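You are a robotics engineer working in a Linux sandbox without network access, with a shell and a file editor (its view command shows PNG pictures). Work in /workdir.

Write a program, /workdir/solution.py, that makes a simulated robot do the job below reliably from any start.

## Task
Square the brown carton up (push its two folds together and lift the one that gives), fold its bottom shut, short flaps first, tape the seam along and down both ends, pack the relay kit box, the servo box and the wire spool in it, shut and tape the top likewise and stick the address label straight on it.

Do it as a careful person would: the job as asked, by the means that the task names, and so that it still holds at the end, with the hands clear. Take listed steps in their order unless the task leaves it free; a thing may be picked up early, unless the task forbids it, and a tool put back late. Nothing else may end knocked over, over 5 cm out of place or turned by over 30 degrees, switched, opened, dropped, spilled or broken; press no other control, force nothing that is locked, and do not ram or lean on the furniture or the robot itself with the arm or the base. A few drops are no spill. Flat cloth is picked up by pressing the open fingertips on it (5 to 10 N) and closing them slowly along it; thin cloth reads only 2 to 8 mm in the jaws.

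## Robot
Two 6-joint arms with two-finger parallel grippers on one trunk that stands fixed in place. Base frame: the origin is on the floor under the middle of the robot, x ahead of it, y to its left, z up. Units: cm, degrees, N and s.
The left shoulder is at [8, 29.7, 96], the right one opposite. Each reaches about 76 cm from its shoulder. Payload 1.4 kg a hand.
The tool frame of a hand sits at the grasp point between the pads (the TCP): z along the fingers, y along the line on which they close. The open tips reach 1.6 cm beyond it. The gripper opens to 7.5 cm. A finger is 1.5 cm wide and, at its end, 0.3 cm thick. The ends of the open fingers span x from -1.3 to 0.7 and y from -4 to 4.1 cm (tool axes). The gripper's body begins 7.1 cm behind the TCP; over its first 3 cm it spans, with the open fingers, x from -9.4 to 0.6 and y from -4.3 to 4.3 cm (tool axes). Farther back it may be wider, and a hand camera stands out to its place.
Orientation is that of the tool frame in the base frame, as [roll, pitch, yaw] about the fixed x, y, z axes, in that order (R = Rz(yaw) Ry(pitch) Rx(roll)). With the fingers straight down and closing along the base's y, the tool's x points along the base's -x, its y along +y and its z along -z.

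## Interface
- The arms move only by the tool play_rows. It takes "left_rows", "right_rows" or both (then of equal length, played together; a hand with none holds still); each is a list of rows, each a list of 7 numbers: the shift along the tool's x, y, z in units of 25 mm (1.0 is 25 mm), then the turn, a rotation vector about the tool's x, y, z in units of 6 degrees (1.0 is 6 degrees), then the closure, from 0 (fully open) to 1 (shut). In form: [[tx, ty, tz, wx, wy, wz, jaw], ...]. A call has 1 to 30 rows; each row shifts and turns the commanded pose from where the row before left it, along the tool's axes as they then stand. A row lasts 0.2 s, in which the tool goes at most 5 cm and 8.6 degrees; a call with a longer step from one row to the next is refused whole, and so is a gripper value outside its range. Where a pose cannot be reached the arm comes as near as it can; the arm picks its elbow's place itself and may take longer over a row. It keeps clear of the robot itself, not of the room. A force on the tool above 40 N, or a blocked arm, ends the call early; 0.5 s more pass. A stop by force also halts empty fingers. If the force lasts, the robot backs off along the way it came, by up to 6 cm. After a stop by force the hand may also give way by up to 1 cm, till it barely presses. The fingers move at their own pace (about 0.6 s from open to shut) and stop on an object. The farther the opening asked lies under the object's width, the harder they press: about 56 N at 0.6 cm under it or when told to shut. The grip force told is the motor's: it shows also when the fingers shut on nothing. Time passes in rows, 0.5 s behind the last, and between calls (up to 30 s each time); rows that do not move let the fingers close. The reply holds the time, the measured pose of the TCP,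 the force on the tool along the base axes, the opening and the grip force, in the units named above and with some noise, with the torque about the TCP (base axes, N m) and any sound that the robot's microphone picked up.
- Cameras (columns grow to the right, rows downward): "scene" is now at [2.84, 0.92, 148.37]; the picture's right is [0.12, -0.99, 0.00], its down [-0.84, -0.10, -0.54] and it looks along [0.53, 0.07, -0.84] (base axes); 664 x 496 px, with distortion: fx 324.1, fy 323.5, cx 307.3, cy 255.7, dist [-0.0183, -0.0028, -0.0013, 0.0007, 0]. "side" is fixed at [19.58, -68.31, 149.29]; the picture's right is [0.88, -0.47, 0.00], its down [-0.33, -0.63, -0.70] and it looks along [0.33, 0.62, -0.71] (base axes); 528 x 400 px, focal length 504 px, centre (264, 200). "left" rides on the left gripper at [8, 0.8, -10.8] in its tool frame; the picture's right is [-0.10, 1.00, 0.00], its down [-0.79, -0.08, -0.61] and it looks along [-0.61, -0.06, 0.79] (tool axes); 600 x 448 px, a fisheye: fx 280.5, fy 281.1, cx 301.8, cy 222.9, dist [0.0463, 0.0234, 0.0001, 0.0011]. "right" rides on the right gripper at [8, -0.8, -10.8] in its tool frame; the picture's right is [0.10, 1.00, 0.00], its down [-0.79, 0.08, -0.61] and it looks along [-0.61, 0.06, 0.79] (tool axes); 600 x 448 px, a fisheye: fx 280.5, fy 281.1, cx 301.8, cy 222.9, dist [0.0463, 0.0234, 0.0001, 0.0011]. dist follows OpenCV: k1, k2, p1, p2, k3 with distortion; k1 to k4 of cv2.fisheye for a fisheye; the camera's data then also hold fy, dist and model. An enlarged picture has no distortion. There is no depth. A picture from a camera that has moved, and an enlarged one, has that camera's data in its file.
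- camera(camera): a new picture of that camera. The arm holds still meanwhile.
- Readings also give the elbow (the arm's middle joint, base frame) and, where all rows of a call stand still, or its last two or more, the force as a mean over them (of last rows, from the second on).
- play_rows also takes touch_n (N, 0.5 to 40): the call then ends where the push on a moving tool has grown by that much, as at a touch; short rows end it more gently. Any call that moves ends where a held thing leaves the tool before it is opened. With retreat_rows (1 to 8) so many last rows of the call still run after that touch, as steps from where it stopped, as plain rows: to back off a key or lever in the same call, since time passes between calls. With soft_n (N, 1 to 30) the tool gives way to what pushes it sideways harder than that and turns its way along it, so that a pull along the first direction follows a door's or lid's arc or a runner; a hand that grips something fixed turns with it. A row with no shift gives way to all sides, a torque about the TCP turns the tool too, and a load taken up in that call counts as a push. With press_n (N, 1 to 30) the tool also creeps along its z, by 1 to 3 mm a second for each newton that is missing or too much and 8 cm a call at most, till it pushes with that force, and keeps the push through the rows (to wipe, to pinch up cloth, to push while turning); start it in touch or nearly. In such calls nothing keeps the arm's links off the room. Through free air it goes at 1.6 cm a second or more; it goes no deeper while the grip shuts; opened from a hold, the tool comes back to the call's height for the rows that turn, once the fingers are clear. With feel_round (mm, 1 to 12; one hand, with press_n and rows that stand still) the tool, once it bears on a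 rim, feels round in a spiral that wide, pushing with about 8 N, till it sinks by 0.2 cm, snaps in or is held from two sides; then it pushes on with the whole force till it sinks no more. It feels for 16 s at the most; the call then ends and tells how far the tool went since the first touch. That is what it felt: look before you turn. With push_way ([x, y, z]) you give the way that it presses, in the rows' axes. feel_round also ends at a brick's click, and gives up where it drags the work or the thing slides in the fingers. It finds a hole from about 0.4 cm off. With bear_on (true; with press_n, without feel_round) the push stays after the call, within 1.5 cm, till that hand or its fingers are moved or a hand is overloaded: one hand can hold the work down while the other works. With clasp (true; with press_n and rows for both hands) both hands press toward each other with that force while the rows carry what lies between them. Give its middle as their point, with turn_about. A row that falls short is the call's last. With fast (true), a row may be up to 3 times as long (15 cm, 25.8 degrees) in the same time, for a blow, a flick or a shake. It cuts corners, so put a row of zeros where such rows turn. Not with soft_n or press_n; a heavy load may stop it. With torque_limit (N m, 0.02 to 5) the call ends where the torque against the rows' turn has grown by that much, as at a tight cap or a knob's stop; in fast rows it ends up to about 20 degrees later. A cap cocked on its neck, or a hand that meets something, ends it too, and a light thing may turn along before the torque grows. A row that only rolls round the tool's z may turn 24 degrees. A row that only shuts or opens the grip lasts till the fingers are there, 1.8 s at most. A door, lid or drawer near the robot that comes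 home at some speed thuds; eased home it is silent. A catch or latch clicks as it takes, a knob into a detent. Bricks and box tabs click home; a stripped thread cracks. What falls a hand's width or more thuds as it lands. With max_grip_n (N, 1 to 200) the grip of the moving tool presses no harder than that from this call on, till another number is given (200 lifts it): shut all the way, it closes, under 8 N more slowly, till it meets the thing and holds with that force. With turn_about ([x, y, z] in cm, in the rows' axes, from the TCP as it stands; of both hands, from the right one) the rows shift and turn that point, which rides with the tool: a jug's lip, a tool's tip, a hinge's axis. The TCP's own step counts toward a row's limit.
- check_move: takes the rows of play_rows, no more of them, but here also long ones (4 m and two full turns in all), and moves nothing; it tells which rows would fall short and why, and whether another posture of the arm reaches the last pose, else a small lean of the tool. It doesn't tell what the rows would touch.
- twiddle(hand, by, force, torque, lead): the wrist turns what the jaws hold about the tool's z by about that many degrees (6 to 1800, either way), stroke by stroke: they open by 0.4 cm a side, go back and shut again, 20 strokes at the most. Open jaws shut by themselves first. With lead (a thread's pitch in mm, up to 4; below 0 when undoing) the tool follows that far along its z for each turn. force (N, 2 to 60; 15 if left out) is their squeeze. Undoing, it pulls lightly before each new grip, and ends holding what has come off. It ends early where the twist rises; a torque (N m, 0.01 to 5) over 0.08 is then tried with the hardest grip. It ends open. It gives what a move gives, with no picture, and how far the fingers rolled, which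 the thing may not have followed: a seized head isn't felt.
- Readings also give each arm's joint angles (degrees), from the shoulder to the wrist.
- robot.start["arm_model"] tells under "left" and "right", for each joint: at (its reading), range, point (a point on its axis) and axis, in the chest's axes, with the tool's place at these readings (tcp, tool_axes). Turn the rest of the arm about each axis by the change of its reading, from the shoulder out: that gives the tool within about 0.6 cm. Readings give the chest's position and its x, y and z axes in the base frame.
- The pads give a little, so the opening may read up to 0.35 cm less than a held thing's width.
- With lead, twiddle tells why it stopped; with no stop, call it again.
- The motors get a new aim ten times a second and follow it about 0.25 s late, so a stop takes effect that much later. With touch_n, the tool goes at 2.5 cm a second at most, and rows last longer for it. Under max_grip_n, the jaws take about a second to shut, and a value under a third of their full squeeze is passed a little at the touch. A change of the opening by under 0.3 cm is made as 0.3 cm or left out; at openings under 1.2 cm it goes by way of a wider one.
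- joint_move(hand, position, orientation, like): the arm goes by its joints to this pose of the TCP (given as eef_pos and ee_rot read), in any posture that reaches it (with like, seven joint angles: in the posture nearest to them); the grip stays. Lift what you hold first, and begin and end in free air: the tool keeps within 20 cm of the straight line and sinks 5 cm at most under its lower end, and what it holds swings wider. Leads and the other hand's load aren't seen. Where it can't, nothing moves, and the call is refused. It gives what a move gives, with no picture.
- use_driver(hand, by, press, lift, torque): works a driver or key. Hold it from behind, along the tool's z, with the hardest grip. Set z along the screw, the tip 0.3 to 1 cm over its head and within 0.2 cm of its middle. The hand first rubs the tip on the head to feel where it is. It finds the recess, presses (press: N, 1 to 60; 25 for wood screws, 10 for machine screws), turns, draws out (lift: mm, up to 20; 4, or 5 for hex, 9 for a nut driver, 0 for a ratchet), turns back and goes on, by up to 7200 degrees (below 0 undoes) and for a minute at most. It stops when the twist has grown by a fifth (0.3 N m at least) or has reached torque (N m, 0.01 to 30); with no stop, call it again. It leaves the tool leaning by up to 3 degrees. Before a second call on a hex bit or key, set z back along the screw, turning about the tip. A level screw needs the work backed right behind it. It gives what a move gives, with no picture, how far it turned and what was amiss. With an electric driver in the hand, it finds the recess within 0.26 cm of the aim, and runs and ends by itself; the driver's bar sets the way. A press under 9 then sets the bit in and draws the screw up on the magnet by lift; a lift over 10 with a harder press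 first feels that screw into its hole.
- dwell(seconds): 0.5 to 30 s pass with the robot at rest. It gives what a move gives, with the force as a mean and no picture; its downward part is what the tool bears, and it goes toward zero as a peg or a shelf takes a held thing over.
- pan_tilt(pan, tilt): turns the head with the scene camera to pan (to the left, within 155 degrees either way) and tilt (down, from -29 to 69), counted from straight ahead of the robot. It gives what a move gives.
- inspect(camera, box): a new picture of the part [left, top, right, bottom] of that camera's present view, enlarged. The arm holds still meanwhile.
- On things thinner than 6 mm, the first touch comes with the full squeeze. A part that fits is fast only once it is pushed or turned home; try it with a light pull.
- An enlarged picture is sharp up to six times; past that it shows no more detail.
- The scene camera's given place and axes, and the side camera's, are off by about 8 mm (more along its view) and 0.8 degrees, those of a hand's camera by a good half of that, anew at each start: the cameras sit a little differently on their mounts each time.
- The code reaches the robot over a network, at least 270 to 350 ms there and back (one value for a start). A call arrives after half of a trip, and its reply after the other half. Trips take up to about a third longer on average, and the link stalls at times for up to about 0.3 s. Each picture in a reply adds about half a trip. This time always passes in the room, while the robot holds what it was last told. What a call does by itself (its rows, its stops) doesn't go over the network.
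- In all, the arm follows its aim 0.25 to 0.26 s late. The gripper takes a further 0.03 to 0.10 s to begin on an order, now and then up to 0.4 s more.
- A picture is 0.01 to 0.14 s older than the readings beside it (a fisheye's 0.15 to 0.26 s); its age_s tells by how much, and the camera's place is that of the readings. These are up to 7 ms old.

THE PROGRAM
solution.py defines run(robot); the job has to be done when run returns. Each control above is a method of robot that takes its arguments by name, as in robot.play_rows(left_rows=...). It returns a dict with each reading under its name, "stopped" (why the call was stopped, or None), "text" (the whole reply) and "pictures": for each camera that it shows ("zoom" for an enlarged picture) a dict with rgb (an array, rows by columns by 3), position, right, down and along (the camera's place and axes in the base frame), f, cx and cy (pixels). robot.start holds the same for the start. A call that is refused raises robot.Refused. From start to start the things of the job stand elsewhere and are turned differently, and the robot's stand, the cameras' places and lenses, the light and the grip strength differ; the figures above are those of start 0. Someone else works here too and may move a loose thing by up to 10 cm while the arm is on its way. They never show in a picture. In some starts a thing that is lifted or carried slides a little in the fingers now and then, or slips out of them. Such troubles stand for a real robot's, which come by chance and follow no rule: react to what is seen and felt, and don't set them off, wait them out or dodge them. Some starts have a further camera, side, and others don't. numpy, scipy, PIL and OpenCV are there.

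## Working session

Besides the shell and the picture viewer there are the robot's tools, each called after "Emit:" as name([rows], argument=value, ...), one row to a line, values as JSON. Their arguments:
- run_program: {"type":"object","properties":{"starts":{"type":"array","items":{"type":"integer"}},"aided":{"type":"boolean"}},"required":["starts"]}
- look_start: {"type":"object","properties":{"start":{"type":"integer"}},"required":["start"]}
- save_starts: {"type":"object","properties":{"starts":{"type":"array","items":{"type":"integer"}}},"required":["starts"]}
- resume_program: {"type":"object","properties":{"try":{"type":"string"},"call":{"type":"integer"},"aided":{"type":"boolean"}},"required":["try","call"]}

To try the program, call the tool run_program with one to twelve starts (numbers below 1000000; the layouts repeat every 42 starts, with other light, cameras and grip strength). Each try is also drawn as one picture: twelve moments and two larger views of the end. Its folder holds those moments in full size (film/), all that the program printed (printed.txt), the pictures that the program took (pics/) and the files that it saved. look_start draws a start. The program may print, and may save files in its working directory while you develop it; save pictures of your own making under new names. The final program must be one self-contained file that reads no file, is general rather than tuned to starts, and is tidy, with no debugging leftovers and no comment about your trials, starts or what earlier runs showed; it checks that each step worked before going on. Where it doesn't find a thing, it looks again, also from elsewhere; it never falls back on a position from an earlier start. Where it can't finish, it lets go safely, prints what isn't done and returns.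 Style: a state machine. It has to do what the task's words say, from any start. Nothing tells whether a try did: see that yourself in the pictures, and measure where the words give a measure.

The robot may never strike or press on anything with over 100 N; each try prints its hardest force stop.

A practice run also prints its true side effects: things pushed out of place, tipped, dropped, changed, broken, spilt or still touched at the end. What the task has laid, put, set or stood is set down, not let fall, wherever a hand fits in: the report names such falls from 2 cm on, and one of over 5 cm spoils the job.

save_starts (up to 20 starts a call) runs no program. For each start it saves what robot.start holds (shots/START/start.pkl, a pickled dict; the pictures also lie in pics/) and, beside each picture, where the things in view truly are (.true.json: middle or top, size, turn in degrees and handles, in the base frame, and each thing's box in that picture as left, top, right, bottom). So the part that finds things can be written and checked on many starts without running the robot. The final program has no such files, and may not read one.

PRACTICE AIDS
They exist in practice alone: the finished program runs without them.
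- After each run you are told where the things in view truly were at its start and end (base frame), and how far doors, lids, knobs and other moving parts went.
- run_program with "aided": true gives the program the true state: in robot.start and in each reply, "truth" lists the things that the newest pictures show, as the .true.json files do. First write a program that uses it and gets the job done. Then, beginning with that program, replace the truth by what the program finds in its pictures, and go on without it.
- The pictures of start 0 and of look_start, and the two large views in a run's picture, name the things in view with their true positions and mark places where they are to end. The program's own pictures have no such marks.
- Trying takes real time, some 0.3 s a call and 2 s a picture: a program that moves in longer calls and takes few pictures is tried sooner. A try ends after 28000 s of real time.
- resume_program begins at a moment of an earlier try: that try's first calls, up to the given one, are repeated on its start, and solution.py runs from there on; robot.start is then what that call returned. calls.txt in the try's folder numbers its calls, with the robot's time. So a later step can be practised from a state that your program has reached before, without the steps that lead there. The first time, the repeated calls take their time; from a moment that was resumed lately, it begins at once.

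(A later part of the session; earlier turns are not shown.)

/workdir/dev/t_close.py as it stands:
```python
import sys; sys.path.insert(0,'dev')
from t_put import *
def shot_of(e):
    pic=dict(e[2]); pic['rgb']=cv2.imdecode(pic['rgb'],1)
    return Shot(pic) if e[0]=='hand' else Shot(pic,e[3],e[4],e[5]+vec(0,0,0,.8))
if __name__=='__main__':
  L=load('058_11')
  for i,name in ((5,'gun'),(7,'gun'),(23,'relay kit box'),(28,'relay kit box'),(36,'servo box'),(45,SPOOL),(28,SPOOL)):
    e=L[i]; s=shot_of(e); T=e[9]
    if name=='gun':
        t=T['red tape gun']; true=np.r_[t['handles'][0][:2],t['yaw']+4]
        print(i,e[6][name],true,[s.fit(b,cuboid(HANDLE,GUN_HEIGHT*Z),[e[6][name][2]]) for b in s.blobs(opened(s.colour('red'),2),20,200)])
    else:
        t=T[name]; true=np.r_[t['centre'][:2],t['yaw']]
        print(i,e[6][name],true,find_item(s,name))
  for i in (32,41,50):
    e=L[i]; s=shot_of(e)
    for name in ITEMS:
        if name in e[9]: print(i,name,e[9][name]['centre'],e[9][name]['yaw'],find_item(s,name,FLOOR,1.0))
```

```bash
cd /workdir; for s in 55 70 1 2; do echo "=== $s"; cut -c1-200 runs/068_start$s/log.txt | head -90; done
```

```text
=== 55
survey @1 t=1
  see [ 39.5 -16.2 -90.2] t90 c2 f[0 0 0 0 0 0 0 0] off [-0.5 -0.3 -0.9]
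park_gun @12 t=20
  close gun [-0.4 -0.1]
square_up @28 t=53
  see [ 38.2 -20.7 -95.6] t90 c2 f[0 0 0 0 0 0 0 0] off [-1.3 -4.4 -5.4]
square_up @42 t=96
  see [ 39.3 -16.3 -94.7] t90 c61 f[0 0 0 0 0 0 0 0] off [1.1 4.4 0.9]
stand_up @74 t=176
  see [  28.7  -21.3 -105.9] t0 c74 f[ 0  2 -5 -1  0  0  0  0] off [-3.3 -3.3 -1.5]
true_up @86 t=220
  see [ 41.3 -15.1 -98.5] t0 c72 f[ 0  3 -6  1  0  0  0  0] off [ 0.3 -0.1 -1.5]
  bring [ 41.3 -15.1 -98.5] 0.8 cpu5
  see [  41.9  -14.9 -109.4] t0 c92 f[ 0  3 -4  3  0  0  0  0] off [ 0.6  0.2 -2.1]
fold_short @107 t=276
  bring [  41.9  -14.9 -109.4] 1.1 cpu0
  see [  42.2  -14.3 -110.9] t0 c88 f[ 0 94 -4 94  0  0  0  0] off [ 0.3  0.6 -1.5]
fold_long @117 t=334
  see [ 42.2 -15.3 -51.1] t0 c87 f[-1 94 -5 94  0  0  0  0] off [ 1.2 -0.3 -2.1]
  bring [ 42.2 -15.3 -51.1] 0.8 cpu5
  see [ 43.4 -14.6 -51.7] t0 c87 f[53 94 -5 94  0  0  0  0] off [ 1.2  0.6 -0.6]
fold_long @146 t=424
  see [ 41.6 -14.3 -50.5] t0 c87 f[53 94 -5 94  0  0  0  0] off [ 0.6  0.7 -1.5]
  bring [ 41.6 -14.3 -50.5] 1.1 cpu5
  see [ 41.5 -14.8 -52.6] t0 c88 f[52 94 53 94  0  0  0  0] off [-0.1 -0.5 -2.1]
fold_long @175 t=511
fetch_gun @176 t=513
  bring [ 41.5 -14.8 -52.6] 1.9 cpu0
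fetch_gun: the gun has been moved
fetch_gun @182 t=524
  bring [ 41.5 -14.8 -52.6] 1.9 cpu0
  close gun [0. 0.]
tape @191 t=547
  aside 0.4
  aside 0.4
  see [ 44.9 -10.1 -46.6] t0 c88 f[90 90 90 90  0  0  0  0] off [3.4 4.7 6. ]
turn_over @249 t=694 ('rip', 17) ('snap', 1)
  see [ 44.2 -12.  -93.4] t0 c88 f[90 90 90 90  0  0  0  0] off [ 0.2  0.  -2.4]
  bring [ 44.2 -12.  -93.4] 1.4 cpu4
  see [ 45.  -12.  -95.8] t-90 c88 f[90 90 90 90  0  0  0  0] off [ 0.8  0.  -2.4]
stand_up @267 t=752
  see [  41.1  -11.5 -100.9] t0 c92 f[ 1  1  0  1 90 90 90 90] off [ 0.1  0.5 -3. ]
pick @279 t=790
shift @281 t=792
  bring [  41.1  -11.5 -100.9] 1.2 cpu0
  close relay [0.3 0.6]
pick @293 t=824
  see [  38.3   -6.5 -134.6] t0 c92 f[ 0  0  0  1 90 90 90 90] off [ 0.3 -0.5 -0.6]
  bring [  38.3   -6.5 -134.6] 0.8 cpu5
  close relay [ 0.1 -0.3]
put @313 t=869
check_in @322 t=891
  in rel[ 5.   3.1  1.9 -1.5  0. ]
pick @325 t=901
turn_round @329 t=905
  see [37.9 -8.5  1.6] t0 c92 f[-1  2  7 -2 90 90 90 90] off [-0.1  0.5 -2.4]
  in rel[ 5.1  3.   1.9 -2.6  0. ]
pick @342 t=943
  see [  38.    -6.8 -137.9] t0 c92 f[ 0 -1  1  1 90 90 90 90] off [-0.  -0.8 -3.9]
  in rel[-5.1 -3.5  1.9 -2.1  0. ]
  bring [  38.    -6.8 -137.9] 1.2 cpu11
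  close servo [-0.   0.2]
put @362 t=997
check_in @371 t=1019
  in rel[-5.1 -3.4  1.9 -2.1  0. ] ser[ 1.   3.5  2.  -3.1  4. ]
pick @374 t=1029
turn_round @378 t=1033
  see [38.3 -8.8  1.6] t0 c93 f[ 0  1 12 -3 90 90 90 90] off [ 0.3  0.2 -2.4]
  in rel[-5.1 -3.2  1.9 -0.6  0. ] ser[ 0.9  3.7  2.  -2.6  4. ]
pick @391 t=1068
  see [  37.8   -6.2 -136.4] t0 c93 f[ 1  0  0  0 90 90 90 90] off [-0.2 -0.2 -2.4]
  in rel[ 4.9  3.3  1.9 -0.6  0. ] ser[-1.  -3.8  2.  -2.6  4. ]
  bring [  37.8   -6.2 -136.4] 0.9 cpu7
  close wire  [ 0.1 -0.6]
put @411 t=1116
check_in @421 t=1141
  in rel[ 5.   3.2  1.9 -0.6  0. ] ser[-0.9 -3.9  2.  -2.6  4. ] wir[-3.1  3.4  2.  50.4  8. ]
pick @424 t=1152
fold_short @425 t=1153
  bring [  37.9   -6.2 -136.4] 1.8 cpu0
  see [  38.    -6.2 -137.3] t0 c93 f[ 0 86  1 91 90 90 90 90] off [ 0.1  0.  -0.9]
  in rel[ 4.9  3.1  1.9 -0.7  0. ] ser[-1.  -3.8  2.  -2.7  4. ] wir[-2.9  3.5  2.  50.3  7. ]
fold_long @435 t=1212
  see [ 40.5 -15.2 -53.5] t0 c91 f[ 0 86  1 91 90 90 90 90] off [-0.5 -0.2 -4.5]
  in rel[ 4.9  3.3  1.9 -0.5  0. ] ser[-0.8 -3.7  2.  -3.5  4. ] wir[-2.6  3.4  1.9 52.5  7. ]
  bring [ 40.5 -15.2 -53.5] 0.8 cpu6
  see [ 40.8 -15.  -53.5] t0 c91 f[53 86  1 91 90 90 90 90] off [0.3 0.2 0. ]
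  in rel[ 4.9  3.3  1.9 -1.5  0. ] ser[-0.9 -3.6  2.  -3.5  4. ] wir[-2.6  3.5  1.9 51.5  7. ]
fold_long @464 t=1307
  see [ 40.9 -14.8 -53.5] t0 c92 f[53 86  2 91 90 90 90 90] off [-0.1  0.2 -4.5]
=== 70
survey @1 t=1
  see [ 37.  -11.7 -69.5] t90 c2 f[0 0 0 0 0 0 0 0] off [-0.3 -0.4 -0.6]
park_gun @12 t=22
  close gun [0.1 0.3]
square_up @28 t=54
  see [ 40.9 -17.8 -91.9] t90 c2 f[0 0 0 0 0 0 0 0] off [  3.8  -6.1 -22.4]
square_up @41 t=87
  see [ 41.7 -13.7 -97. ] t90 c49 f[0 0 0 0 0 0 0 0] off [ 0.8  4.1 -5.1]
stand_up @73 t=163
  STOP@77 stopped in row 1 (left hand): the held thing left the tool; the commanded pose is now the measured one
  see [ 33.5  -7.9 -94. ] t0 c66 f[ 0  6 -3  0  0  0  0  0] off [-1.5 -1.9  1.5]
true_up @87 t=209
  bring [ 33.5  -7.9 -94. ] 1.8 cpu1
  see [  34.5   -7.7 -107.6] t0 c93 f[-1  1 -4  3  0  0  0  0] off [ 1.   0.3 -1.5]
fold_short @100 t=243
  bring [  34.5   -7.7 -107.6] 1.8 cpu0
  see [  34.9   -7.7 -107.6] t0 c91 f[-1 93 -4 93  0  0  0  0] off [ 0.4 -0.   0. ]
fold_long @110 t=301
  see [ 44.8 -12.  -47.9] t0 c87 f[-1 93 -4 93  0  0  0  0] off [ 0.8 -0.  -0.9]
  bring [ 44.8 -12.  -47.9] 0.7 cpu6
  see [ 45.1 -11.7 -50. ] t0 c87 f[49 93 -3 93  0  0  0  0] off [ 0.3  0.3 -2.1]
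fold_long @139 t=391
  bring [ 41.2 -14.7 -49. ] 1.3 cpu5
  see [ 41.1 -15.3 -51.4] t0 c87 f[50 93 53 93  0  0  0  0] off [-0.1 -0.6 -2.4]
fold_long @168 t=479
fetch_gun @169 t=480
  bring [ 41.1 -15.3 -51.4] 1.9 cpu0
  close gun [ 0.3 -0.4]
tape @179 t=499
  aside 0.4
  aside 0.7
  see [ 41.7 -15.2 -46. ] t0 c86 f[90 90 90 90  0  0  0  0] off [0.7 0.1 5.4]
turn_over @241 t=649 ('rip', 16) ('snap', 1)
  see [ 44.8 -12.4 -94.6] t0 c87 f[90 90 90 90  0  0  0  0] off [ 0.8 -0.4 -3.6]
  bring [ 44.8 -12.4 -94.6] 1.8 cpu3
  see [ 44.8 -12.5 -97.6] t-90 c88 f[90 90 90 90  0  0  0  0] off [ 0.  -0.1 -3. ]
stand_up @258 t=709
pick @272 t=745
  see [  34.2   -2.7 -116.9] t0 c94 f[ 0  8  3  1 90 90 90 90] off [-0.8  0.3  5.1]
  bring [  34.2   -2.7 -116.9] 0.4 cpu6
  close relay [-0.6  0.2]
put @292 t=789
check_in @302 t=817
  see [  34.4   -3.8 -116.9] t0 c93 f[ 0  5  3  1 90 90 90 90] off [ 0.2 -1.1  0. ]
  in rel[ 5.8  3.7  1.9 -1.1  0. ]
pick @305 t=827
turn_round @309 t=831
  see [34.2 -1.6 50.1] t0 c92 f[ 2  3  1 -2 90 90 90 90] off [-0.8  1.4  2.1]
  in rel[ 6.1  3.4  1.9 -1.1  0. ]
pick @322 t=868
  bring [  34.2   -1.6 -129.9] 1.1 cpu0
  close servo [ 0.3 -0.4]
put @331 t=883
check_in @342 t=907
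  in rel[-6.1 -3.4  1.9 -1.1  0. ] ser[1.3 3.8 2.  0.9 4. ]
pick @345 t=919
turn_round @349 t=923
  see [38.5 -2.8  5.6] t0 c92 f[-1  0  6  1 90 90 90 90] off [ 0.5  0.2 -2.4]
  in rel[-5.8 -3.3  1.9 -0.6  0. ] ser[1.7 3.8 2.  0.4 4. ]
pick @362 t=962
  see [  37.7   -5.3 -132.5] t0 c93 f[ 0  1  0  0 90 90 90 90] off [-0.3  0.7  1.5]
  in rel[ 5.8  3.3  1.9 -0.5  0. ] ser[-1.6 -3.9  2.   1.5  4. ]
  bring [  37.7   -5.3 -132.5] 0.9 cpu7
  close wire  [0.6 0.1]
put @382 t=1008
check_in @392 t=1036
  in rel[ 5.8  3.3  1.9 -0.5  0. ] ser[-1.6 -3.9  2.   1.5  4. ] wir[-2.2  4.4  1.9 68.5  5. ]
pick @395 t=1047
fold_short @396 t=1048
  bring [  37.7   -5.3 -132.5] 1.8 cpu0
  STOP@400 stopped in row 2 (left hand): the held thing left the tool; the commanded pose is now the measured one
  see [  37.7   -5.3 -131.9] t0 c92 f[ 0 90  1 97 90 90 90 90] off [-0.   0.   0.6]
  in rel[ 5.9  3.2  1.9 -1.1  0. ] ser[-1.5 -3.9  2.   0.9  4. ] wir[-2.   4.4  1.9 67.9  5. ]
fold_long @409 t=1116
  see [ 41.  -13.3 -46.6] t0 c92 f[ 0 90  0 97 90 90 90 90] off [0.  1.7 2.4]
  in rel[ 5.6  3.3  1.9 10.6  0. ] ser[-1.2 -3.7  2.   0.6  4. ] wir[-1.5  4.4  1.9 65.6  5. ]
  bring [ 41.  -13.3 -46.6] 1.2 cpu7
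  see [ 40.9 -13.3 -46. ] t0 c91 f[51 90  0 97 90 90 90 90] off [-0.1  0.   0.6]
  in rel[ 5.8  3.3  1.9 11.   0. ] ser[-1.1 -3.7  2.   1.   4. ] wir[-1.3  4.5  1.9 66.   5. ]
fold_long @438 t=1211
  bring [ 40.9 -13.3 -46. ] 1.1 cpu0
  see [ 41. -14. -49.] t0 c91 f[49 90 54 97 90 90 90 90] off [ 0.1 -0.7 -3. ]
  in rel[ 5.8  3.2  1.9 11.   0. ] ser[-1.  -3.8  2.   1.   4. ] wir[-1.3  4.4  1.9 66.   5. ]
fold_long @458 t=1277
fetch_gun @459 t=1278
  bring [ 41. -14. -49.] 1.8 cpu0
  close gun [ 0.3 -0.3]
tape @469 t=1298
  aside 0.1
  aside 0.5
=== 1
survey @1 t=1
  see [  51.4  -15.2 -107.6] t90 c2 f[0 0 0 0 0 0 0 0] off [-0.1  0.3 -0.9]
park_gun @12 t=22
square_up @13 t=30
  see [  47.5  -15.  -103.7] t90 c2 f[0 0 0 0 0 0 0 0] off [-4.   0.3  3.9]
square_up @25 t=66
  see [  49.7  -10.9 -102.2] t90 c50 f[0 0 0 0 0 0 0 0] off [2.3 4.1 1.5]
stand_up @57 t=143
  STOP@61 stopped in row 2 (right hand): the held thing left the tool; the commanded pose is now the measured one
  STOP@63 stopped in row 7 (right hand): the held thing left the tool; the commanded pose is now the measured one
  see [  41.3  -11.2 -107.6] t0 c59 f[ 0  0 -2  1  0  0  0  0] off [-2.7 -2.2  1.5]
true_up @71 t=187
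  bring [  41.3  -11.2 -107.6] 1.6 cpu1
  see [  42.3  -12.1 -124.4] t0 c92 f[ 0  2 -3  0  0  0  0  0] off [ 1.  -0.9 -1.5]
fold_short @84 t=221
  see [ 49.8  -8.1 -90. ] t0 c74 f[ 1  1 -3 -2  0  0  0  0] off [-0.2 -2.1  0. ]
  bring [ 49.8  -8.1 -90. ] 0.6 cpu7
  STOP@99 stopped in row 2 (right hand): the held thing left the tool; the commanded pose is now the measured one
  see [ 50.1  -6.8 -90.6] t0 c87 f[  0 102  -4  99   0   0   0   0] off [ 0.3  1.4 -0.6]
fold_long @108 t=311
  see [ 43.3 -15.4 -49. ] t0 c89 f[  1 102  -3  99   0   0   0   0] off [ 2.3 -0.4  0. ]
  TRUE [ 42.3 -14.7 -45. ] t0 c89 f[  1 102   1  99   0   0   0   0] seen [ 43.3 -15.4 -49. ] t0 c89 f[  1 102  -3  99   0   0   0   0]
  bring [ 43.3 -15.4 -49. ] 0.7 cpu6
  see [ 45.1 -14.  -46.9] t0 c88 f[ 52 102  -3  99   0   0   0   0] off [1.8 1.4 2.1]
fold_long @137 t=401
  see [ 42.5 -14.3 -47.5] t0 c88 f[ 52 102  -3  99   0   0   0   0] off [1.5 0.7 1.5]
  bring [ 42.5 -14.3 -47.5] 1.2 cpu5
  see [ 42.2 -13.8 -46.6] t0 c88 f[ 51 102  53  99   0   0   0   0] off [-0.3  0.4  0.9]
fold_long @166 t=488
fetch_gun @167 t=489
  bring [ 42.2 -13.8 -46.6] 1.9 cpu0
  close gun [-0.2 -0.9]
  close gun [-0.4 -0.9]
tape @189 t=537
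  aside -0.1
  aside -0.2
  see [ 42.7 -14.2 -45.1] t0 c90 f[90 90 90 90  0  0  0  0] off [ 0.5 -0.3  1.5]
turn_over @252 t=688 ('rip', 16) ('snap', 1)
  see [ 45.4 -10.9 -94. ] t0 c90 f[90 90 90 90  0  0  0  0] off [-1.6  1.1 -3. ]
  bring [ 45.4 -10.9 -94. ] 1.8 cpu3
  see [ 47.1 -10.4 -96.4] t-90 c90 f[90 90 90 90  0  0  0  0] off [ 1.7  0.5 -2.4]
stand_up @268 t=745
  STOP@272 stopped in row 2 (right hand): the held thing left the tool; the commanded pose is now the measured one
  see [ 43.7 -14.3 -98.6] t0 c89 f[ 1  0 -4 -1 90 90 90 90] off [-0.3  0.7  0.6]
pick @282 t=784
  see [  43.2   -7.1 -131.8] t0 c89 f[ 1  0 -4  0 90 90 90 90] off [-0.8 -1.1  1.2]
  bring [  43.2   -7.1 -131.8] 0.9 cpu8
  close relay [-0.4 -0.3]
put @303 t=832
check_in @312 t=854
  see [  43.5   -6.6 -133.3] t0 c91 f[ 1  1 -4  0 90 90 90 90] off [ 0.3  0.6 -1.5]
  in rel[ 4.9  3.2  1.9 -0.7  0. ]
pick @315 t=864
turn_round @319 t=868
  see [ 49.8  -7.5 -22.4] t0 c90 f[ 3  1 -4 -2 90 90 90 90] off [-0.2 -1.5  0.6]
  in rel[ 5.   3.4  1.9 -0.6  0. ]
pick @332 t=904
  see [  44.2   -9.4 -135.9] t0 c90 f[-3 -1  0  0 90 90 90 90] off [ 0.2 -0.4 -0.9]
  in rel[-4.9 -3.2  1.9  0.9  0. ]
  bring [  44.2   -9.4 -135.9] 0.8 cpu8
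  close servo [-0. -1.]
put @352 t=951
check_in @361 t=975
  see [  44.3   -9.1 -137.4] t0 c91 f[-5  0  0 -1 90 90 90 90] off [ 0.1  0.2 -1.5]
  in rel[-4.9 -3.5  1.9 -1.6  0. ] ser[-3.7  3.7  2.1  9.4  0. ]
pick @364 t=985
turn_round @368 t=989
  see [ 50.4  -7.1 -21.5] t0 c91 f[-5  0  3  0 90 90 90 90] off [ 0.4 -1.1  1.5]
  in rel[-4.7 -3.3  1.9 -1.5  0. ] ser[-3.   3.7  2.1 12.5  5. ]
pick @381 t=1025
  see [  48.7   -4.5 -131.6] t0 c91 f[ 0  2 -3 -1 90 90 90 90] off [ 1.7 -1.5 -0.6]
  in rel[ 5.   3.1  1.9 -0.4  0. ] ser[ 3.1 -4.   2.1 12.6  0. ]
  see [  48.1   -4.6 -129.5] t0 c89 f[ 0  1 -3  0 90 90 90 90] off [ 1.1 -1.6  1.5]
  in rel[ 5.3  3.1  1.9 -1.5  0. ] ser[ 3.2 -4.1  2.1 11.5  0. ]
  see [  48.    -3.4 -129.5] t0 c89 f[ 0  1 -4  0 90 90 90 90] off [ 1.  -0.4  1.5]
  in rel[ 5.4  3.2  1.9 -1.5  0. ] ser[ 3.3 -4.   2.1 12.5  0. ]
  bring [  48.    -3.4 -129.5] 0.2 cpu22
pick: the wire spool has been moved
pick @413 t=1120
  see [  47.7   -3.9 -130.1] t0 c89 f[ 0  1 -3  0 90 90 90 90] off [ 0.7 -0.9  0.9]
  in rel[ 5.9  3.3  1.9 -2.9  0. ] ser[ 3.6 -4.   2.1 11.1  0. ]
  see [  47.4   -4.1 -130.4] t0 c90 f[ 0  0 -4  1 90 90 90 90] off [ 0.4 -1.1  0.6]
  in rel[ 6.   3.3  1.9 -2.6  0. ] ser[ 3.7 -4.   2.1 11.4  0. ]
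  see [  47.    -3.8 -130.4] t0 c90 f[ 0  0 -4  0 90 90 90 90] off [-0.  -0.8  0.6]
  in rel[ 6.2  3.4  1.9 -1.6  0. ] ser[ 3.9 -3.9  2.1 12.4  0. ]
  bring [  47.    -3.8 -130.4] 0.4 cpu25
  close wire  [0. 0.]
pick: the wire spool was missed
pick @450 t=1233
  in rel[ 6.1  3.4  1.9 -1.6  0. ] ser[ 3.7 -3.9  2.1 12.4  0. ]
=== 2
survey @1 t=1
  see [ 52.2 -15.5 -94. ] t90 c2 f[0 0 0 0 0 0 0 0] off [-0.4 -0.3 -0.9]
park_gun @12 t=22
  close gun [-0.9 -0.3]
square_up @28 t=55
  see [ 52.1 -12.  -98.5] t90 c50 f[0 0 0 0 0 0 0 0] off [-0.1  3.5 -4.5]
stand_up @62 t=136
  STOP@66 stopped in row 2 (right hand): the held thing left the tool; the commanded pose is now the measured one
  STOP@68 stopped in row 7 (right hand): the held thing left the tool; the commanded pose is now the measured one
  see [  43.8   -7.3 -114. ] t0 c74 f[ 1  0 -4  0  0  0  0  0] off [-3.2 -1.3  1.2]
true_up @76 t=183
  bring [  43.8   -7.3 -114. ] 1.7 cpu0
  see [  44.6   -8.3 -122.9] t0 c92 f[ 0  3 -3  0  0  0  0  0] off [ 0.8 -0.9 -0.6]
fold_short @89 t=216
  see [ 47.3  -9.4 -92.6] t0 c89 f[-2  1 -3  3  0  0  0  0] off [ 0.3 -0.4 -0.6]
  bring [ 47.3  -9.4 -92.6] 1.3 cpu6
  STOP@102 stopped in row 1 (left hand): the held thing left the tool; the commanded pose is now the measured one
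  see [ 47.3  -9.4 -92. ] t0 c89 f[-1 84 -4 86  0  0  0  0] off [0.  0.  0.6]
  bring [ 47.3  -9.4 -92. ] 1.3 cpu0
  see [ 47.5  -9.5 -89.9] t0 c88 f[-1 89 -4 83  0  0  0  0] off [ 0.2 -0.2  2.1]
fold_long @120 t=359
  see [ 43.4 -15.8 -48.1] t0 c87 f[-1 89 -3 83  0  0  0  0] off [-0.6 -0.8  0.9]
  bring [ 43.4 -15.8 -48.1] 0.7 cpu6
  see [ 43.8 -15.7 -49.6] t0 c89 f[51 89 -4 83  0  0  0  0] off [ 0.3  0.1 -1.5]
fold_long @149 t=451
  bring [ 43.8 -15.7 -49.6] 0.5 cpu2
  see [ 43.7 -16.2 -50.5] t0 c89 f[50 89 53 83  0  0  0  0] off [-0.1 -0.5 -0.9]
fold_long @169 t=517
fetch_gun @170 t=518
  bring [ 43.7 -16.2 -50.5] 1.9 cpu0
  close gun [0.7 0.5]
tape @180 t=537
  aside 0.0
  aside 0.4
  see [ 45.5 -16.9 -42.4] t0 c88 f[90 90 90 90  0  0  0  0] off [ 1.8 -0.7  8.1]
turn_over @238 t=685 ('rip', 15) ('snap', 1)
  see [ 47.6 -12.5 -90.4] t0 c89 f[90 90 90 90  0  0  0  0] off [ 0.6 -0.5  0.6]
  bring [ 47.6 -12.5 -90.4] 1.5 cpu34
stand_up @263 t=805
  STOP@268 stopped in row 7 (right hand): the held thing left the tool; the commanded pose is now the measured one
  see [  46.8  -14.4 -105.9] t0 c91 f[ 1  0 -1  1 90 90 90 90] off [-0.2  0.6  0.6]
pick @276 t=845
  see [  49.6   -6.  -141.5] t0 c92 f[ 0 -1 -1  1 90 90 90 90] off [-0.4 -0.   1.5]
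  bring [  49.6   -6.  -141.5] 0.5 cpu9
  close relay [-0.4 -0.1]
put @297 t=894
check_in @306 t=918
  in rel[-5.5  3.8  1.9  4.5  0. ]
pick @309 t=929
turn_round @313 t=933
  see [  47.1  -12.  -271.5] t0 c91 f[ 3  5 -3  1 90 90 90 90] off [0.1 0.  4.5]
  in rel[-5.4  4.1  1.9  3.5  0. ]
pick @326 t=970
  see [  47.3  -12.2 -113.9] t0 c92 f[-4  0  1 -1 90 90 90 90] off [ 0.3 -0.2  2.1]
  in rel[ 5.5 -3.8  1.9  3.9  0. ]
  see [  46.5   -9.1 -142. ] t0 c92 f[-6  0  2  0 90 90 90 90] off [-0.5 -0.1  3. ]
  in rel[ 5.5 -4.   1.9  4.   0. ]
  see [  46.5   -8.7 -142.6] t0 c92 f[-5 -1  1 -1 90 90 90 90] off [-0.5  0.3  2.4]
  in rel[ 5.5 -3.8  1.9  4.6  0. ]
pick: there is no room to work on the carton
pick @355 t=1065
  in rel[ 5.5 -3.7  1.9  5.2  0. ]
  see [  46.6   -8.7 -142.6] t0 c92 f[-5 -2  2  0 90 90 90 90] off [-0.4  0.3  2.4]
  in rel[ 5.5 -3.9  1.9  4.6  0. ]
  see [  46.5   -8.7 -142.6] t0 c92 f[-5 -1  1 -1 90 90 90 90] off [-0.5  0.3  2.4]
  in rel[ 5.4 -3.8  1.9  4.6  0. ]
  see [  46.5   -8.5 -142.6] t0 c92 f[-4 -1  0 -1 90 90 90 90] off [-0.5  0.5  2.4]
  in rel[ 5.4 -3.7  1.9  4.6  0. ]
pick: there is no room to work on the carton
pick @385 t=1164
  in rel[ 5.5 -3.7  1.9  4.6  0. ]
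  see [  46.5   -8.5 -142.3] t0 c91 f[-5 -1  1  0 90 90 90 90] off [-0.5  0.5  2.7]
  in rel[ 5.4 -3.8  1.9  3.3  0. ]
  see [  46.6   -8.5 -142.9] t0 c91 f[-4 -2  0  0 90 90 90 90] off [-0.4  0.5  2.1]
  in rel[ 5.4 -3.8  1.9  3.9  0. ]
  see [  46.6   -8.4 -143.5] t0 c92 f[-4 -3  0  0 90 90 90 90] off [-0.4  0.6  1.5]
  in rel[ 5.6 -3.6  1.9  4.5  0. ]
pick: there is no room to work on the carton
pick @415 t=1264
  in rel[ 5.4 -3.8  1.9  3.9  0. ]
  see [  46.5   -8.4 -142.6] t0 c92 f[-5 -2  1 -1 90 90 90 90] off [-0.5  0.6  2.4]
  in rel[ 5.5 -3.7  1.9  3.6  0. ]
  see [  46.5   -8.4 -142.6] t0 c92 f[-5 -1  1 -1 90 90 90 90] off [-0.5  0.6  2.4]
  in rel[ 5.5 -3.7  1.9  3.6  0. ]
  see [  46.5   -8.4 -142.3] t0 c91 f[-5 -1  1 -1 90 90 90 90] off [-0.5  0.6  2.7]
  in rel[ 5.4 -3.8  1.9  3.3  0. ]
pick: there is no room to work on the carton
end pick @445 t=1358 real=1787 cpu=290
```

```bash
cd /workdir; cat dev/harness.py; cat dev/looks.py; cat dev/st.py; ls runs/068_start55
```

```text
# ================================================================ DEV HARNESS (not part of the final program)
import os, glob, pickle, copyreg, time, traceback
np.set_printoptions(precision=1, suppress=True, linewidth=200, legacy='1.25')
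def startno():
    m = re.search(r'start(\d+)', os.getcwd()); return int(m.group(1)) if m else 0
def sig(r): return np.r_[r['time_s'] / 5, r['left_eef_pos'], r['right_eef_pos'], r['left_grip_width'], r['right_grip_width']]
def dump(c): return c and (c.place, c.tilt, c.corner, c.flaps, c.contents)
def show(c): return '%s t%d c%.0f f%s' % (c.place, c.tilt, c.corner, c.flaps.round().astype(int))
class Spy:
    def __init__(s, robot): s.robot, s.start, s.Refused, s.n, s.truth, s.fresh, s.heard = robot, robot.start, robot.Refused, 0, {}, {}, []
    def __getattr__(s, name):
        def call(**k):
            s.n += 1; r = getattr(s.robot, name)(**k)
            if 'left_eef_pos' in r:
                with open('text.txt', 'a') as f: say('@%d %s' % (s.n, name), {a: b for a, b in k.items() if 'rows' not in a}, *['%s m%s aim%s F%s w%.1f' % (h[0], np.array(r[h + '_eef_pos']), s.job.arms.aim[h][0], np.array(r[h + '_force']), r[h + '_grip_width']) for h in HANDS], r['stopped'] or '', *re.findall('heard:.*', r['text']), file=f)
            if r.get('pictures'):
                s.fresh = {t['name']: t for t in r.get('truth') or []}; s.truth.update(s.fresh)
                for kind, pic in r['pictures'].items(): s.job.log(kind, pic)
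            if r.get('stopped') and 'touch' not in r['stopped'] and 'as was asked' not in r['stopped']: print('  STOP@%d' % s.n, r['stopped'][:110])
            if 'out of reach' in r['text'] or 'would meet' in r['text']: print('  SHORT@%d' % s.n, [l for l in r['text'].split('\n') if 'reach' in l or 'meet' in l][0][:230], [np.round(r[h + '_joint angles']) for h in HANDS])
            s.heard += [l[7:] for l in r['text'].split('\n') if l.startswith('heard')]
            return r
        return call
NAMES = ['brown carton' + (' %s wall' % w if w != 'front' else '') for w in ('front', 'right', 'back', 'left')] + \
        ['brown carton %s %s flap' % (w, e) for e in ('bottom', 'top') for w in ('front', 'right', 'back', 'left')]
def true_carton(T, expected, flipped):
    have = [k for k in range(12) if NAMES[k] in T and 'centre' in T[NAMES[k]]]
    if len(have) < 2: return None
    P = np.array([T[NAMES[k]]['centre'] for k in have]); old = expected.other_end().flaps if flipped else expected.flaps
    fl = [T[NAMES[k]]['now'] if k in have else None for k in range(4, 12)]
    fl = [f if f is not None else (fl[(k + 2) % 4 + k // 4 * 4] or old[k]) for k, f in enumerate(fl)]
    cs = [180 - T[n]['now'] if 'back' in n else T[n]['now'] for n in NAMES[1:4] if n in T]
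    corner = cs[0] if cs else expected.corner
    best = None
    for tilt in (0, 90, -90, 180):
        M = Carton(vec(0, 0, 0), tilt, corner, fl).middles[have]; a, b = M - M.mean(0), P - P.mean(0)
        h = np.degrees(np.arctan2((a[:, 0] * b[:, 1] - a[:, 1] * b[:, 0]).sum(), (a[:, :2] * b[:, :2]).sum()))
        t = P.mean(0) - rz(h) @ M.mean(0); e = np.abs(M @ rz(h).T + [t[0], t[1], 0] - P).mean()
        if best is None or e < best[0]: best = (e, Carton(vec(t[0], t[1], h), tilt, corner, fl))
    c = best[1].other_end() if flipped else best[1]
    if best[0] > .3: print('   (truth misfit %.1f)' % best[0])
    if c.tilt == 0: return c.facing(expected.place[2])
    if c.tilt == -expected.tilt: c = Carton(c.place + vec(0, 0, 180), -c.tilt, c.corner, c.flaps[[2, 3, 0, 1, 6, 7, 4, 5]])
    return c.but(place=vec(*c.place[:2], expected.place[2] + wrap(c.place[2] - expected.place[2])))
class DevJob(Job):
    def log(s, kind, pic):
        pic = dict(pic); pic['rgb'] = cv2.imencode('.jpg', pic['rgb'], [1, 95])[1]
        with open('looks.pkl', 'ab') as f:
            pickle.dump(('hand' if kind in HANDS else kind, s.machine.state, pic, s.eyes.mount, s.eyes.grey, np.vstack([s.arms.balls(h) for h in HANDS]), dict(s.room.places),
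                         {h: s.arms.pose(h) for h in HANDS}, dump(s.carton), s.robot.fresh, dict(n=s.robot.n, cam=kind, aim=dict(s.arms.aim), opening={h: s.arms.opening(h) for h in HANDS}, bottom_done=s.bottom_done,
                         held={h: (v.name, tuple(v.grip), v.place) for h, v in s.held.items()})), f)
    def look(s, *guesses, **k):
        before = s.carton
        shot = Job.look(s, *guesses, **k)
        t = true_carton(s.robot.fresh, s.carton, s.bottom_done)
        if VERBOSE and np.abs(before.points - s.carton.points).max() > .6: print('  see', show(s.carton), 'off', s.carton.place - before.place)
        if t is not None and np.abs(t.points - s.carton.points)[:4].max() > .8: print('  TRUE', show(t), 'seen', show(s.carton))
        elif t is not None and np.abs(t.flaps - s.carton.flaps)[:4].max() > 4: print('  true flaps', t.flaps[:4].round().astype(int))
        if s.carton.contents or s.machine.state == 'check_in': print('  in', *['%s%s' % (n[:3], np.r_[(np.array(s.robot.fresh[n]['centre']) - s.carton.at(0, 0, -DEPTH / 2)) @ s.carton.R, wrap(s.robot.fresh[n]['yaw'] - s.carton.place[2], 180), s.robot.fresh[n].get('tilt', 0)]) for n in ITEMS if n in s.robot.fresh and np.linalg.norm(s.robot.fresh[n]['centre'] - s.carton.centre) < 12])
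        return shot
    def close_look(s, hand, name):
        off = Job.close_look(s, hand, name); print('  close', name[:5], off[:2]); return off
    def bring(s, *a, **k):
        t = time.process_time(); p = Job.bring(s, *a, **k); print('  bring', s.carton.place, '%.1f cpu%.0f' % (p.score, time.process_time() - t)); return p
    def save(s):
        s.arms.play({LEFT: [s.arms.aim[LEFT]]})
        d = {k: v for k, v in s.__dict__.items() if k not in ('robot', 'arms', 'eyes', 'room', 'carton', 'held', 'machine')}
        v = s.eyes.view
        with open('state4.pkl', 'ab') as f:
            pickle.dump((sig(s.arms.reply), d, dump(s.carton), s.room.__dict__, (s.arms.aim, s.arms.jaw, s.arms.load, s.arms.astray), (s.eyes.mount, s.eyes.grey, v and v.picture), s.robot.n,
                         {h: (v.name, tuple(v.grip), v.place) for h, v in s.held.items()}, s.machine.state), f)
    def restore(s):
        for f in sorted(glob.glob('/workdir/runs/*_start%d/state4.pkl' % startno()))[::-1]:
            with open(f, 'rb') as fh:
                while True:
                    try: e = pickle.load(fh)
                    except EOFError: break
                    if np.abs(e[0] - sig(s.robot.start)).max() < .5:
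                        s.__dict__.update(e[1]); s.carton = e[2] and Carton(*e[2]); s.room.__dict__.update(e[3])
                        s.arms.aim, s.arms.jaw, s.arms.load, s.arms.astray = e[4]; s.eyes.mount, s.eyes.grey, pic = e[5]; s.eyes.view = pic and s.eyes._shot(pic); s.robot.n = e[6]
                        s.held = {h: Held(v[0], Grip(*v[1]), v[2]) for h, v in e[7].items()}; s.machine.state = e[8]
                        return True
        print('NO SAVED STATE')
say = print
def print(*a):
    with open('log.txt', 'a') as f:
        say(*a, file=f)
        if a and re.match(r'\w+: ', str(a[0])):
            TROUBLES.append(a[0][:70])
            if sys.exc_info()[0] and not issubclass(sys.exc_info()[0], Failed): say(traceback.format_exc()[-1200:], file=f)
import sys
TROUBLES = []
_go0, _sight0 = Stroke.go, Stroke.sight
def _go1(s, x, z, e, push=(0, 0), step=0.5):
    r = _go0(s, x, z, e, push, step)
    with open('tape.txt', 'a') as f: say('@%d go %.1f %.1f e%d %s sd%.1f m%s' % (s.arms.robot.n, x, z, e, vec(*push), s.side, (s.roller() - s.carton.on_top(0, 0)) @ s.carton.R), *re.findall('heard:(.*)', s.arms.reply['text']), file=f)
    return r
def _sight1(s): _sight0(s); print('  aside %.1f' % s.aside)
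Stroke.go, Stroke.sight = _go1, _sight1
def LOG(what, value, shrink, arms, tips):
    T = {t['name']: t for t in arms.reply.get('truth') or []}; w = T.get('brown carton right wall') or T.get('brown carton left wall')
    with open('sq.txt', 'a') as f: say(what, value, 'th', w and w['now'], 'shr %.1f' % shrink, 'L', arms.point(LEFT) - tips[LEFT], 'R', arms.point(RIGHT) - tips[RIGHT], 'F', np.array(arms.reply['right_force']), 'w', arms.opening(RIGHT), T.get('brown carton', {}).get('foot_top_z'), file=f)
def run(robot):
    spy = Spy(robot); spy.job = job = DevJob(spy); job.machine = m = Machine(job)
    if robot.start['time_s'] > 0: job.restore()
    RESUMED(job); t0 = time.time()
    stop = lambda: STOP_AT in (m.state, (m.state, job.bottom_done))
    try:
        while m.state and not stop() and sum(m.failures.values()) <= MAX_FAILS:
            job.save(); print('%s @%d t=%d' % (m.state, spy.n, job.arms.reply['time_s']), *Counter(' '.join(spy.heard).replace(',', '').split()).items()); spy.heard.clear()
            m.step()
    except Exception: print(traceback.format_exc()[-900:])
    job.save(); print('end %s @%d t=%d real=%d cpu=%d' % (m.state, spy.n, job.arms.reply['time_s'], time.time() - t0, time.process_time()), *spy.heard)
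    say('end', m.state, job.bottom_done, TROUBLES[:4])
    if QUIET: robot.pan_tilt(pan=150, tilt=-25)
VERBOSE, STOP_AT, MAX_FAILS, QUIET = True, 'never', 2.9, True
RESUMED = lambda job: None
import sys,pickle,glob; sys.path[:0]=['/workdir/dev']
from prog import *
np.set_printoptions(precision=1,suppress=True,linewidth=200,legacy='1.25')
def entries(run):
    out=[]
    with open(run+'/looks.pkl','rb') as fh:
        while True:
            try: out.append(pickle.load(fh))
            except EOFError: return out
def shot_of(e):
    pic=dict(e[2]); pic['rgb']=cv2.imdecode(pic['rgb'],1)
    return Shot(pic,e[3] if e[0]!='hand' else np.zeros(6),e[4] if e[0]!='hand' else None,e[5]+vec(0,0,0,.8) if e[0]!='hand' else np.zeros((0,4)))
def show(c): return '%s t%d c%.0f f%s' % (c.place, c.tilt, c.corner, c.flaps.round().astype(int))
def draw(im,shot,c,col=(0,255,0)):
    for P in c.points: cv2.polylines(im,[shot.pixels((P[[0,1,5,4]]+P[[2,3,7,6]])/2).round().astype(np.int32)],True,col,1)
def sheet(ims,cols,size=(400,300)):
    ims=[cv2.resize(i,size,interpolation=cv2.INTER_AREA) for i in ims]; ims+=[0*ims[0]]*(-len(ims)%cols)
    cv2.imwrite('/workdir/view/m.png',np.vstack([np.hstack(ims[i:i+cols]) for i in range(0,len(ims),cols)]))
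def bgr(e): return shot_of(e).picture['rgb'][:,:,::-1].copy()
if __name__=='__main__':
    ims=[]
    for a in sys.argv[1:]:
        if a.isdigit(): continue
        run,_,idx=a.partition(':'); E=entries(glob.glob('/workdir/runs/'+run.replace('_','_start'))[0])
        if not idx: print(run,' '.join('%d:%s@%d%s'%(k,e[1],e[10]['n'],{'zoom':'','scene':'W'}.get(e[0],'H')) for k,e in enumerate(E))); continue
        for k in eval('np.r_[%s]'%idx):
            e=E[k]; im=bgr(e); cv2.putText(im,'%d %s @%d'%(k,e[1],e[10]['n']),(5,28),0,1,(0,0,255),2); ims.append(im)
    cols=int(sys.argv[-1]) if sys.argv[-1].isdigit() else 3
    if ims: sheet(ims,cols,(1500//cols,1125//cols) if cols>2 else (664,496))
import sys,pickle; sys.path.insert(0,'/workdir/dev')
from t_close import *
from builtins import print
def states(run):
    f=open('/workdir/runs/%s/state4.pkl'%run.replace('_','_start'),'rb'); L=[]
    while True:
        try: L.append(pickle.load(f))
        except EOFError: return L
def state_at(run,name,nth=0):
    e=[e for e in states(run) if e[8]==name][nth]; r=Room(); r.__dict__.update(e[3]); return r,Carton(*e[2]),e
calls.txt
film
film.png
log.txt
looks.pkl
pics
printed.txt
solution.py
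sq.txt
state4.pkl
tape.txt
text.txt
```

```bash
cd /workdir; for s in 55 70; do echo "=== $s"; cut -c1-200 runs/068_start$s/log.txt | tail -n +91; done;  for s in 10 60 82 7; do echo "=== $s"; cut -c1-180 runs/068_start$s/log.txt | grep -v '^  in rel' | tail -n 45; done
```

```text
=== 55
  in rel[ 5.   3.3  1.9 -1.5  0. ] ser[-0.7 -3.7  2.  -2.5  4. ] wir[-2.5  3.3  1.9 52.5  6. ]
  bring [ 40.9 -14.8 -53.5] 0.8 cpu6
  see [ 40.8 -14.8 -53.5] t0 c91 f[52 86 53 91 90 90 90 90] off [-0.1  0.   0. ]
  in rel[ 4.9  3.3  1.9 -0.5  0. ] ser[-0.7 -3.7  2.  -1.5  4. ] wir[-2.4  3.4  1.9 53.5  6. ]
fold_long @493 t=1401
fetch_gun @494 t=1402
  bring [ 40.8 -14.8 -53.5] 1.9 cpu0
  close gun [0. 0.]
tape @504 t=1422
  aside -0.0
  aside 0.1
  see [ 41.2 -15.5 -52.9] t0 c92 f[90 90 90 90 90 90 90 90] off [ 0.4 -0.7  0.6]
  in rel[ 4.7  3.2  1.9 -2.1  0. ] ser[-0.9 -3.8  2.  -2.1  4. ] wir[-2.6  3.3  1.9 52.9  6. ]
return_gun @564 t=1573 ('rip', 16) ('snap', 2)
  close gun [-0.3  0.1]
peel @580 t=1606
  bring [ 41.2 -15.5 -52.9] 1.5 cpu0
stick @591 t=1629
check_label @611 t=1679
  in rel[ 4.8  3.3  1.9 -1.5  0. ] ser[-0.7 -3.6  2.  -1.5  4. ] wir[-2.4  3.3  1.9 53.5  6. ]
Done.
end None @614 t=1687 real=2194 cpu=183
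=== 70
  see [ 41.6 -14.8 -48.1] t0 c92 f[90 90 90 90 90 90 90 90] off [ 0.6 -0.7  0.9]
  in rel[ 5.6  3.3  1.9 11.1  0. ] ser[-1.3 -3.7  2.   1.1  4. ] wir[-1.7  4.5  1.9 66.1  5. ]
return_gun @531 t=1450 ('rip', 19) ('snap', 2)
  close gun [-0.1  0.5]
peel @547 t=1482
  bring [ 41.6 -14.8 -48.1] 1.2 cpu0
stick @558 t=1505
stick: the controller broke the call off; the robot may have moved
~~~~~~~~~~~~~~~~~~~~^^
  File "solution.py", line 2319, in stick
    arms.line(LEFT, *left[6:], step=0.5)
    ~~~~~~~~~^^^^^^^^^^^^^^^^^^^^^^^^^^^
  File "solution.py", line 315, in line
    return self.follow([{hand: pose} for pose in poses], jaws=None if jaw is None else {hand: jaw}, **options)
           ~~~~~~~~~~~^^^^^^^^^^^^^^^^^^^^^^^^^^^^^^^^^^^^^^^^^^^^^^^^^^^^^^^^^^^^^^^^^^^^^^^^^^^^^^^^^^^^^^^^
  File "solution.py", line 312, in follow
    return self.play(paths, jaws, **options)
           ~~~~~~~~~^^^^^^^^^^^^^^^^^^^^^^^^
  File "solution.py", line 287, in play
    self.reply = self.robot.play_rows(**{h + '_rows': r[first:first + 30] for h, r in rows.items()}, **options)
                 ~~~~~~~~~~~~~~~~~~~~^^^^^^^^^^^^^^^^^^^^^^^^^^^^^^^^^^^^^^^^^^^^^^^^^^^^^^^^^^^^^^^^^^^^^^^^^^
  File "solution.py", line 2392, in call
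    s.n += 1; r = getattr(s.robot, name)(**k)
                  ~~~~~~~~~~~~~~~~~~~~~~^^^^^
           ~~~~~~~~~~~~^^
Refused: the controller broke the call off; the robot may have moved

stick @571 t=1537
  in rel[ 5.6  3.4  1.9 11.1  0. ] ser[-1.2 -3.7  2.   1.1  4. ] wir[-1.6  4.6  1.9 66.1  5. ]
check_label @593 t=1594
  in rel[ 5.5  3.4  1.9 10.1  0. ] ser[-1.4 -3.6  2.   1.1  4. ] wir[-1.7  4.6  1.9 66.1  5. ]
Done.
end None @596 t=1602 real=3019 cpu=171
=== 10
  close servo [-0. -0.]
put @350 t=950
check_in @360 t=979
pick @363 t=989
shift @367 t=993
  bring [  40.    -2.7 -134.6] 2.0 cpu0
shift: the wire spool has been moved
shift @370 t=999
  bring [  40.    -2.7 -134.6] 2.0 cpu0
  close wire  [0. 0.]
pick @381 t=1021
turn_round @383 t=1023
  see [37.4 -0.4  4.4] t0 c92 f[ 3  2  1 -3 90 90 90 90] off [-0.6  2.6 -3.6]
pick @396 t=1060
  see [  39.    -0.2 -135.9] t0 c92 f[ 1  1  2  2 90 90 90 90] off [ 1.  -0.2 -6.9]
  bring [  39.    -0.2 -135.9] 0.8 cpu10
  close wire  [-0.4  0.2]
put @416 t=1110
check_in @425 t=1132
pick @428 t=1142
fold_short @429 t=1143
  bring [  39.    -0.2 -135.9] 1.8 cpu0
  see [  39.3    0.1 -136.8] t0 c93 f[ 1 86  2 88 90 90 90 90] off [ 0.3  0.3 -0.9]
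fold_long @439 t=1203
  see [ 41.2 -13.6 -56.5] t0 c92 f[ 0 86  1 88 90 90 90 90] off [ 0.2  1.4 -7.5]
  bring [ 41.2 -13.6 -56.5] 0.7 cpu8
  see [ 41.8 -13.2 -55.6] t0 c91 f[41 86  1 88 90 90 90 90] off [0.6 0.4 0.9]
fold_long: a long flap springs back too far
fold_short @468 t=1299
fold_long @470 t=1302
  see [ 41.5 -14.2 -52.6] t0 c91 f[41 86  2 88 90 90 90 90] off [ 0.5  0.8 -3.6]
  bring [ 41.5 -14.2 -52.6] 0.9 cpu6
  see [ 41.9 -14.  -51.1] t0 c91 f[41 86  3 88 90 90 90 90] off [0.4 0.2 1.5]
fold_long: a long flap springs back too far
fold_short @499 t=1391
fold_long @501 t=1396
  bring [ 41.9 -14.  -51.1] 1.0 cpu1
  see [ 42.4 -13.7 -51.1] t0 c91 f[44 86  1 88 90 90 90 90] off [0.5 0.3 0. ]
fold_long: a long flap springs back too far
fold_short @521 t=1461
fold_long @523 t=1465
  bring [ 42.4 -13.6 -51.1] 1.0 cpu0
  see [ 42.9 -13.4 -49.6] t0 c91 f[44 86  2 88 90 90 90 90] off [0.5 0.2 1.5]
fold_long: a long flap springs back too far
end fold_short @543 t=1530 real=1918 cpu=192
=== 60
survey @1 t=1
park_gun @12 t=22
  close gun [-0.6  0.1]
square_up @28 t=59
  see [ 36.6 -17.4 -88.9] t90 c2 f[0 0 0 0 0 0 0 0] off [ 5.4 -2.9  4.3]
square_up @41 t=93
  STOP@46 stopped in row 1 (left hand): the force on the tool passed its limit at 40 N (the readings are from after the 
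  see [ 36.5 -12.9 -88.9] t90 c54 f[0 0 0 0 0 0 0 0] off [-0.1  4.5  0. ]
stand_up @75 t=172
  STOP@76 stopped in row 22 (right hand): the arm was blocked (arm near the robot's body); the commanded pose is now the
  SHORT@77 right hand out of reach, approached as far as the arm can: row 1 (row 1: the arm would meet the robot's body; short by 1.1 cm and 1.0 degrees) [array([  0., -10.,   0., 
  SHORT@78 right hand out of reach, approached as far as the arm can: row 1 (row 1: the arm would meet the robot's body; short by 1.1 cm and 1.0 degrees) [array([  0., -10.,   0., 
stand_up: an arm is blocked
stand_up @79 t=191
  SHORT@86 right hand out of reach, approached as far as the arm can: row 21 (row 21: the arm would meet the robot's body; short by 1.0 cm and 0.0 degrees) [array([  0., -10.,   0.
  SHORT@87 right hand out of reach, approached as far as the arm can: row 1 (row 1: the arm would meet the robot's body; short by 0.7 cm and 0.0 degrees) [array([  0., -10.,   0., 
  SHORT@88 right hand out of reach, approached as far as the arm can: row 1 (row 1: the arm would meet the robot's body; short by 0.6 cm and 0.0 degrees) [array([  0., -10.,   0., 
stand_up: an arm is blocked
stand_up @89 t=221
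  SHORT@95 right hand out of reach, approached as far as the arm can: row 21 (row 21: the arm would meet the robot's body; short by 0.7 cm and 0.0 degrees) [array([  0., -10.,   0.
  SHORT@96 right hand out of reach, approached as far as the arm can: row 1 (row 1: the arm would meet the robot's body; short by 0.6 cm and 0.0 degrees) [array([  0., -10.,   0., 
  SHORT@97 right hand out of reach, approached as far as the arm can: row 1 (row 1: the arm would meet the robot's body; short by 0.6 cm and 0.0 degrees) [array([  0., -10.,   0., 
stand_up: an arm is blocked
stand_up @98 t=248
  SHORT@104 right hand out of reach, approached as far as the arm can: row 21 (row 21: the arm would meet the robot's body; short by 0.6 cm and 0.0 degrees) [array([  0., -10.,   0
  SHORT@105 right hand out of reach, approached as far as the arm can: row 1 (row 1: the arm would meet the robot's body; short by 0.7 cm and 0.0 degrees) [array([  0., -10.,   0.,
  SHORT@106 right hand out of reach, approached as far as the arm can: row 1 (row 1: the arm would meet the robot's body; short by 0.6 cm and 0.0 degrees) [array([  0., -10.,   0.,
stand_up: an arm is blocked
end stand_up @107 t=275 real=354 cpu=64
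=== 82
true_up @111 t=282
  bring [ 36.3  -5.1 -89.2] 1.8 cpu1
  see [  36.9   -5.2 -106.6] t0 c91 f[ 0 -1 -3  0  0  0  0  0] off [ 0.7 -0.1 -0.9]
fold_short @124 t=318
  bring [  36.9   -5.2 -106.6] 1.8 cpu0
  see [  37.2   -4.7 -106.6] t0 c89 f[ 2 94 -3 94  0  0  0  0] off [0.3 0.5 0. ]
fold_long @134 t=375
  see [ 41.6 -16.2 -51.4] t0 c89 f[ 1 94 -2 94  0  0  0  0] off [ 0.6 -1.2 -2.4]
  bring [ 41.6 -16.2 -51.4] 0.7 cpu4
  see [ 42.6 -15.4 -49.9] t0 c86 f[52 94 -4 94  0  0  0  0] off [1.  0.9 1.5]
fold_long @163 t=466
  see [ 41.6 -14.6 -49.9] t0 c87 f[52 94 -5 94  0  0  0  0] off [ 0.6  0.4 -0.9]
  bring [ 41.6 -14.6 -49.9] 1.1 cpu4
  see [ 40.8 -14.9 -49.3] t0 c89 f[53 94 53 94  0  0  0  0] off [-0.8 -0.3  0.6]
fold_long @192 t=553
fetch_gun @193 t=554
  bring [ 40.8 -14.9 -49.3] 1.8 cpu0
  close gun [-0.1  1. ]
tape @203 t=574
  aside 1.7
  aside 1.9
  see [ 41.4 -15.4 -48.4] t0 c89 f[90 90 90 90  0  0  0  0] off [ 0.6 -0.5  0.9]
turn_over @260 t=720 ('rip', 16) ('snap', 1)
  see [ 43.1  -8.7 -93.5] t0 c90 f[90 90 90 90  0  0  0  0] off [-0.9  0.3 -4.5]
  bring [ 43.1  -8.7 -93.5] 1.7 cpu5
  see [ 44.   -8.9 -97.1] t-90 c89 f[90 90 90 90  0  0  0  0] off [ 0.9 -0.1 -3.6]
stand_up @278 t=779
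  STOP@283 stopped in row 4 (left hand): the held thing left the tool; the commanded pose is now the measured one
  see [ 37.9  -2.  -92.5] t0 c91 f[ 1  0 -1  3 90 90 90 90] off [-0.1  1.   0. ]
pick @291 t=818
shift @296 t=824
  bring [ 37.9  -2.  -92.6] 1.2 cpu0
  close relay [ 0.7 -0.3]
pick @307 t=850
  see [  39.1   -0.4 -120.5] t0 c91 f[ 0 -1  1  1 90 90 90 90] off [ 1.1 -0.4 -1.5]
  bring [  39.1   -0.4 -120.5] 0.7 cpu8
  close relay [-0.7  0. ]
  STOP@322 stopped in row 6 (left hand): the force on the tool passed its limit at 60 N (the readings are from after the 
pick: the relay kit box was missed
pick @326 t=896
  bring [  39.    -0.4 -121.1] 0.6 cpu0
  close relay [-0.6 -0. ]
  STOP@338 stopped in row 6 (left hand): the force on the tool passed its limit at 56 N (the readings are from after the 
pick: the relay kit box was missed
end pick @342 t=930 real=1144 cpu=113
=== 7
survey @1 t=1
  see [ 44.7 -12.1 172.3] t90 c2 f[0 0 0 0 0 0 0 0] off [-0.5 -0.3 -0.6]
park_gun @12 t=21
  close gun [-1.2 -0.3]
square_up @28 t=54
  see [ 43.8 -16.  203.2] t90 c2 f[0 0 0 0 0 0 0 0] off [-0.9 -3.9 31. ]
square_up @42 t=90
  see [ 42.7 -18.  221.1] t90 c2 f[0 0 0 0 0 0 0 0] off [-1.2 -2.  17.9]
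square_up @53 t=122
  see [ 42.  -21.1 245. ] t90 c2 f[0 0 0 0 0 0 0 0] off [-0.7 -3.1 23.9]
square_up @64 t=162
  see [ 44.4 -17.2 245. ] t90 c48 f[0 0 0 0 0 0 0 0] off [2.4 3.8 0. ]
stand_up @96 t=238
stand_up: there is no room to stand the carton up
stand_up @97 t=259
stand_up: there is no room to stand the carton up
stand_up @99 t=281
stand_up: there is no room to stand the carton up
stand_up @101 t=304
stand_up: there is no room to stand the carton up
end stand_up @103 t=323 real=467 cpu=117
```

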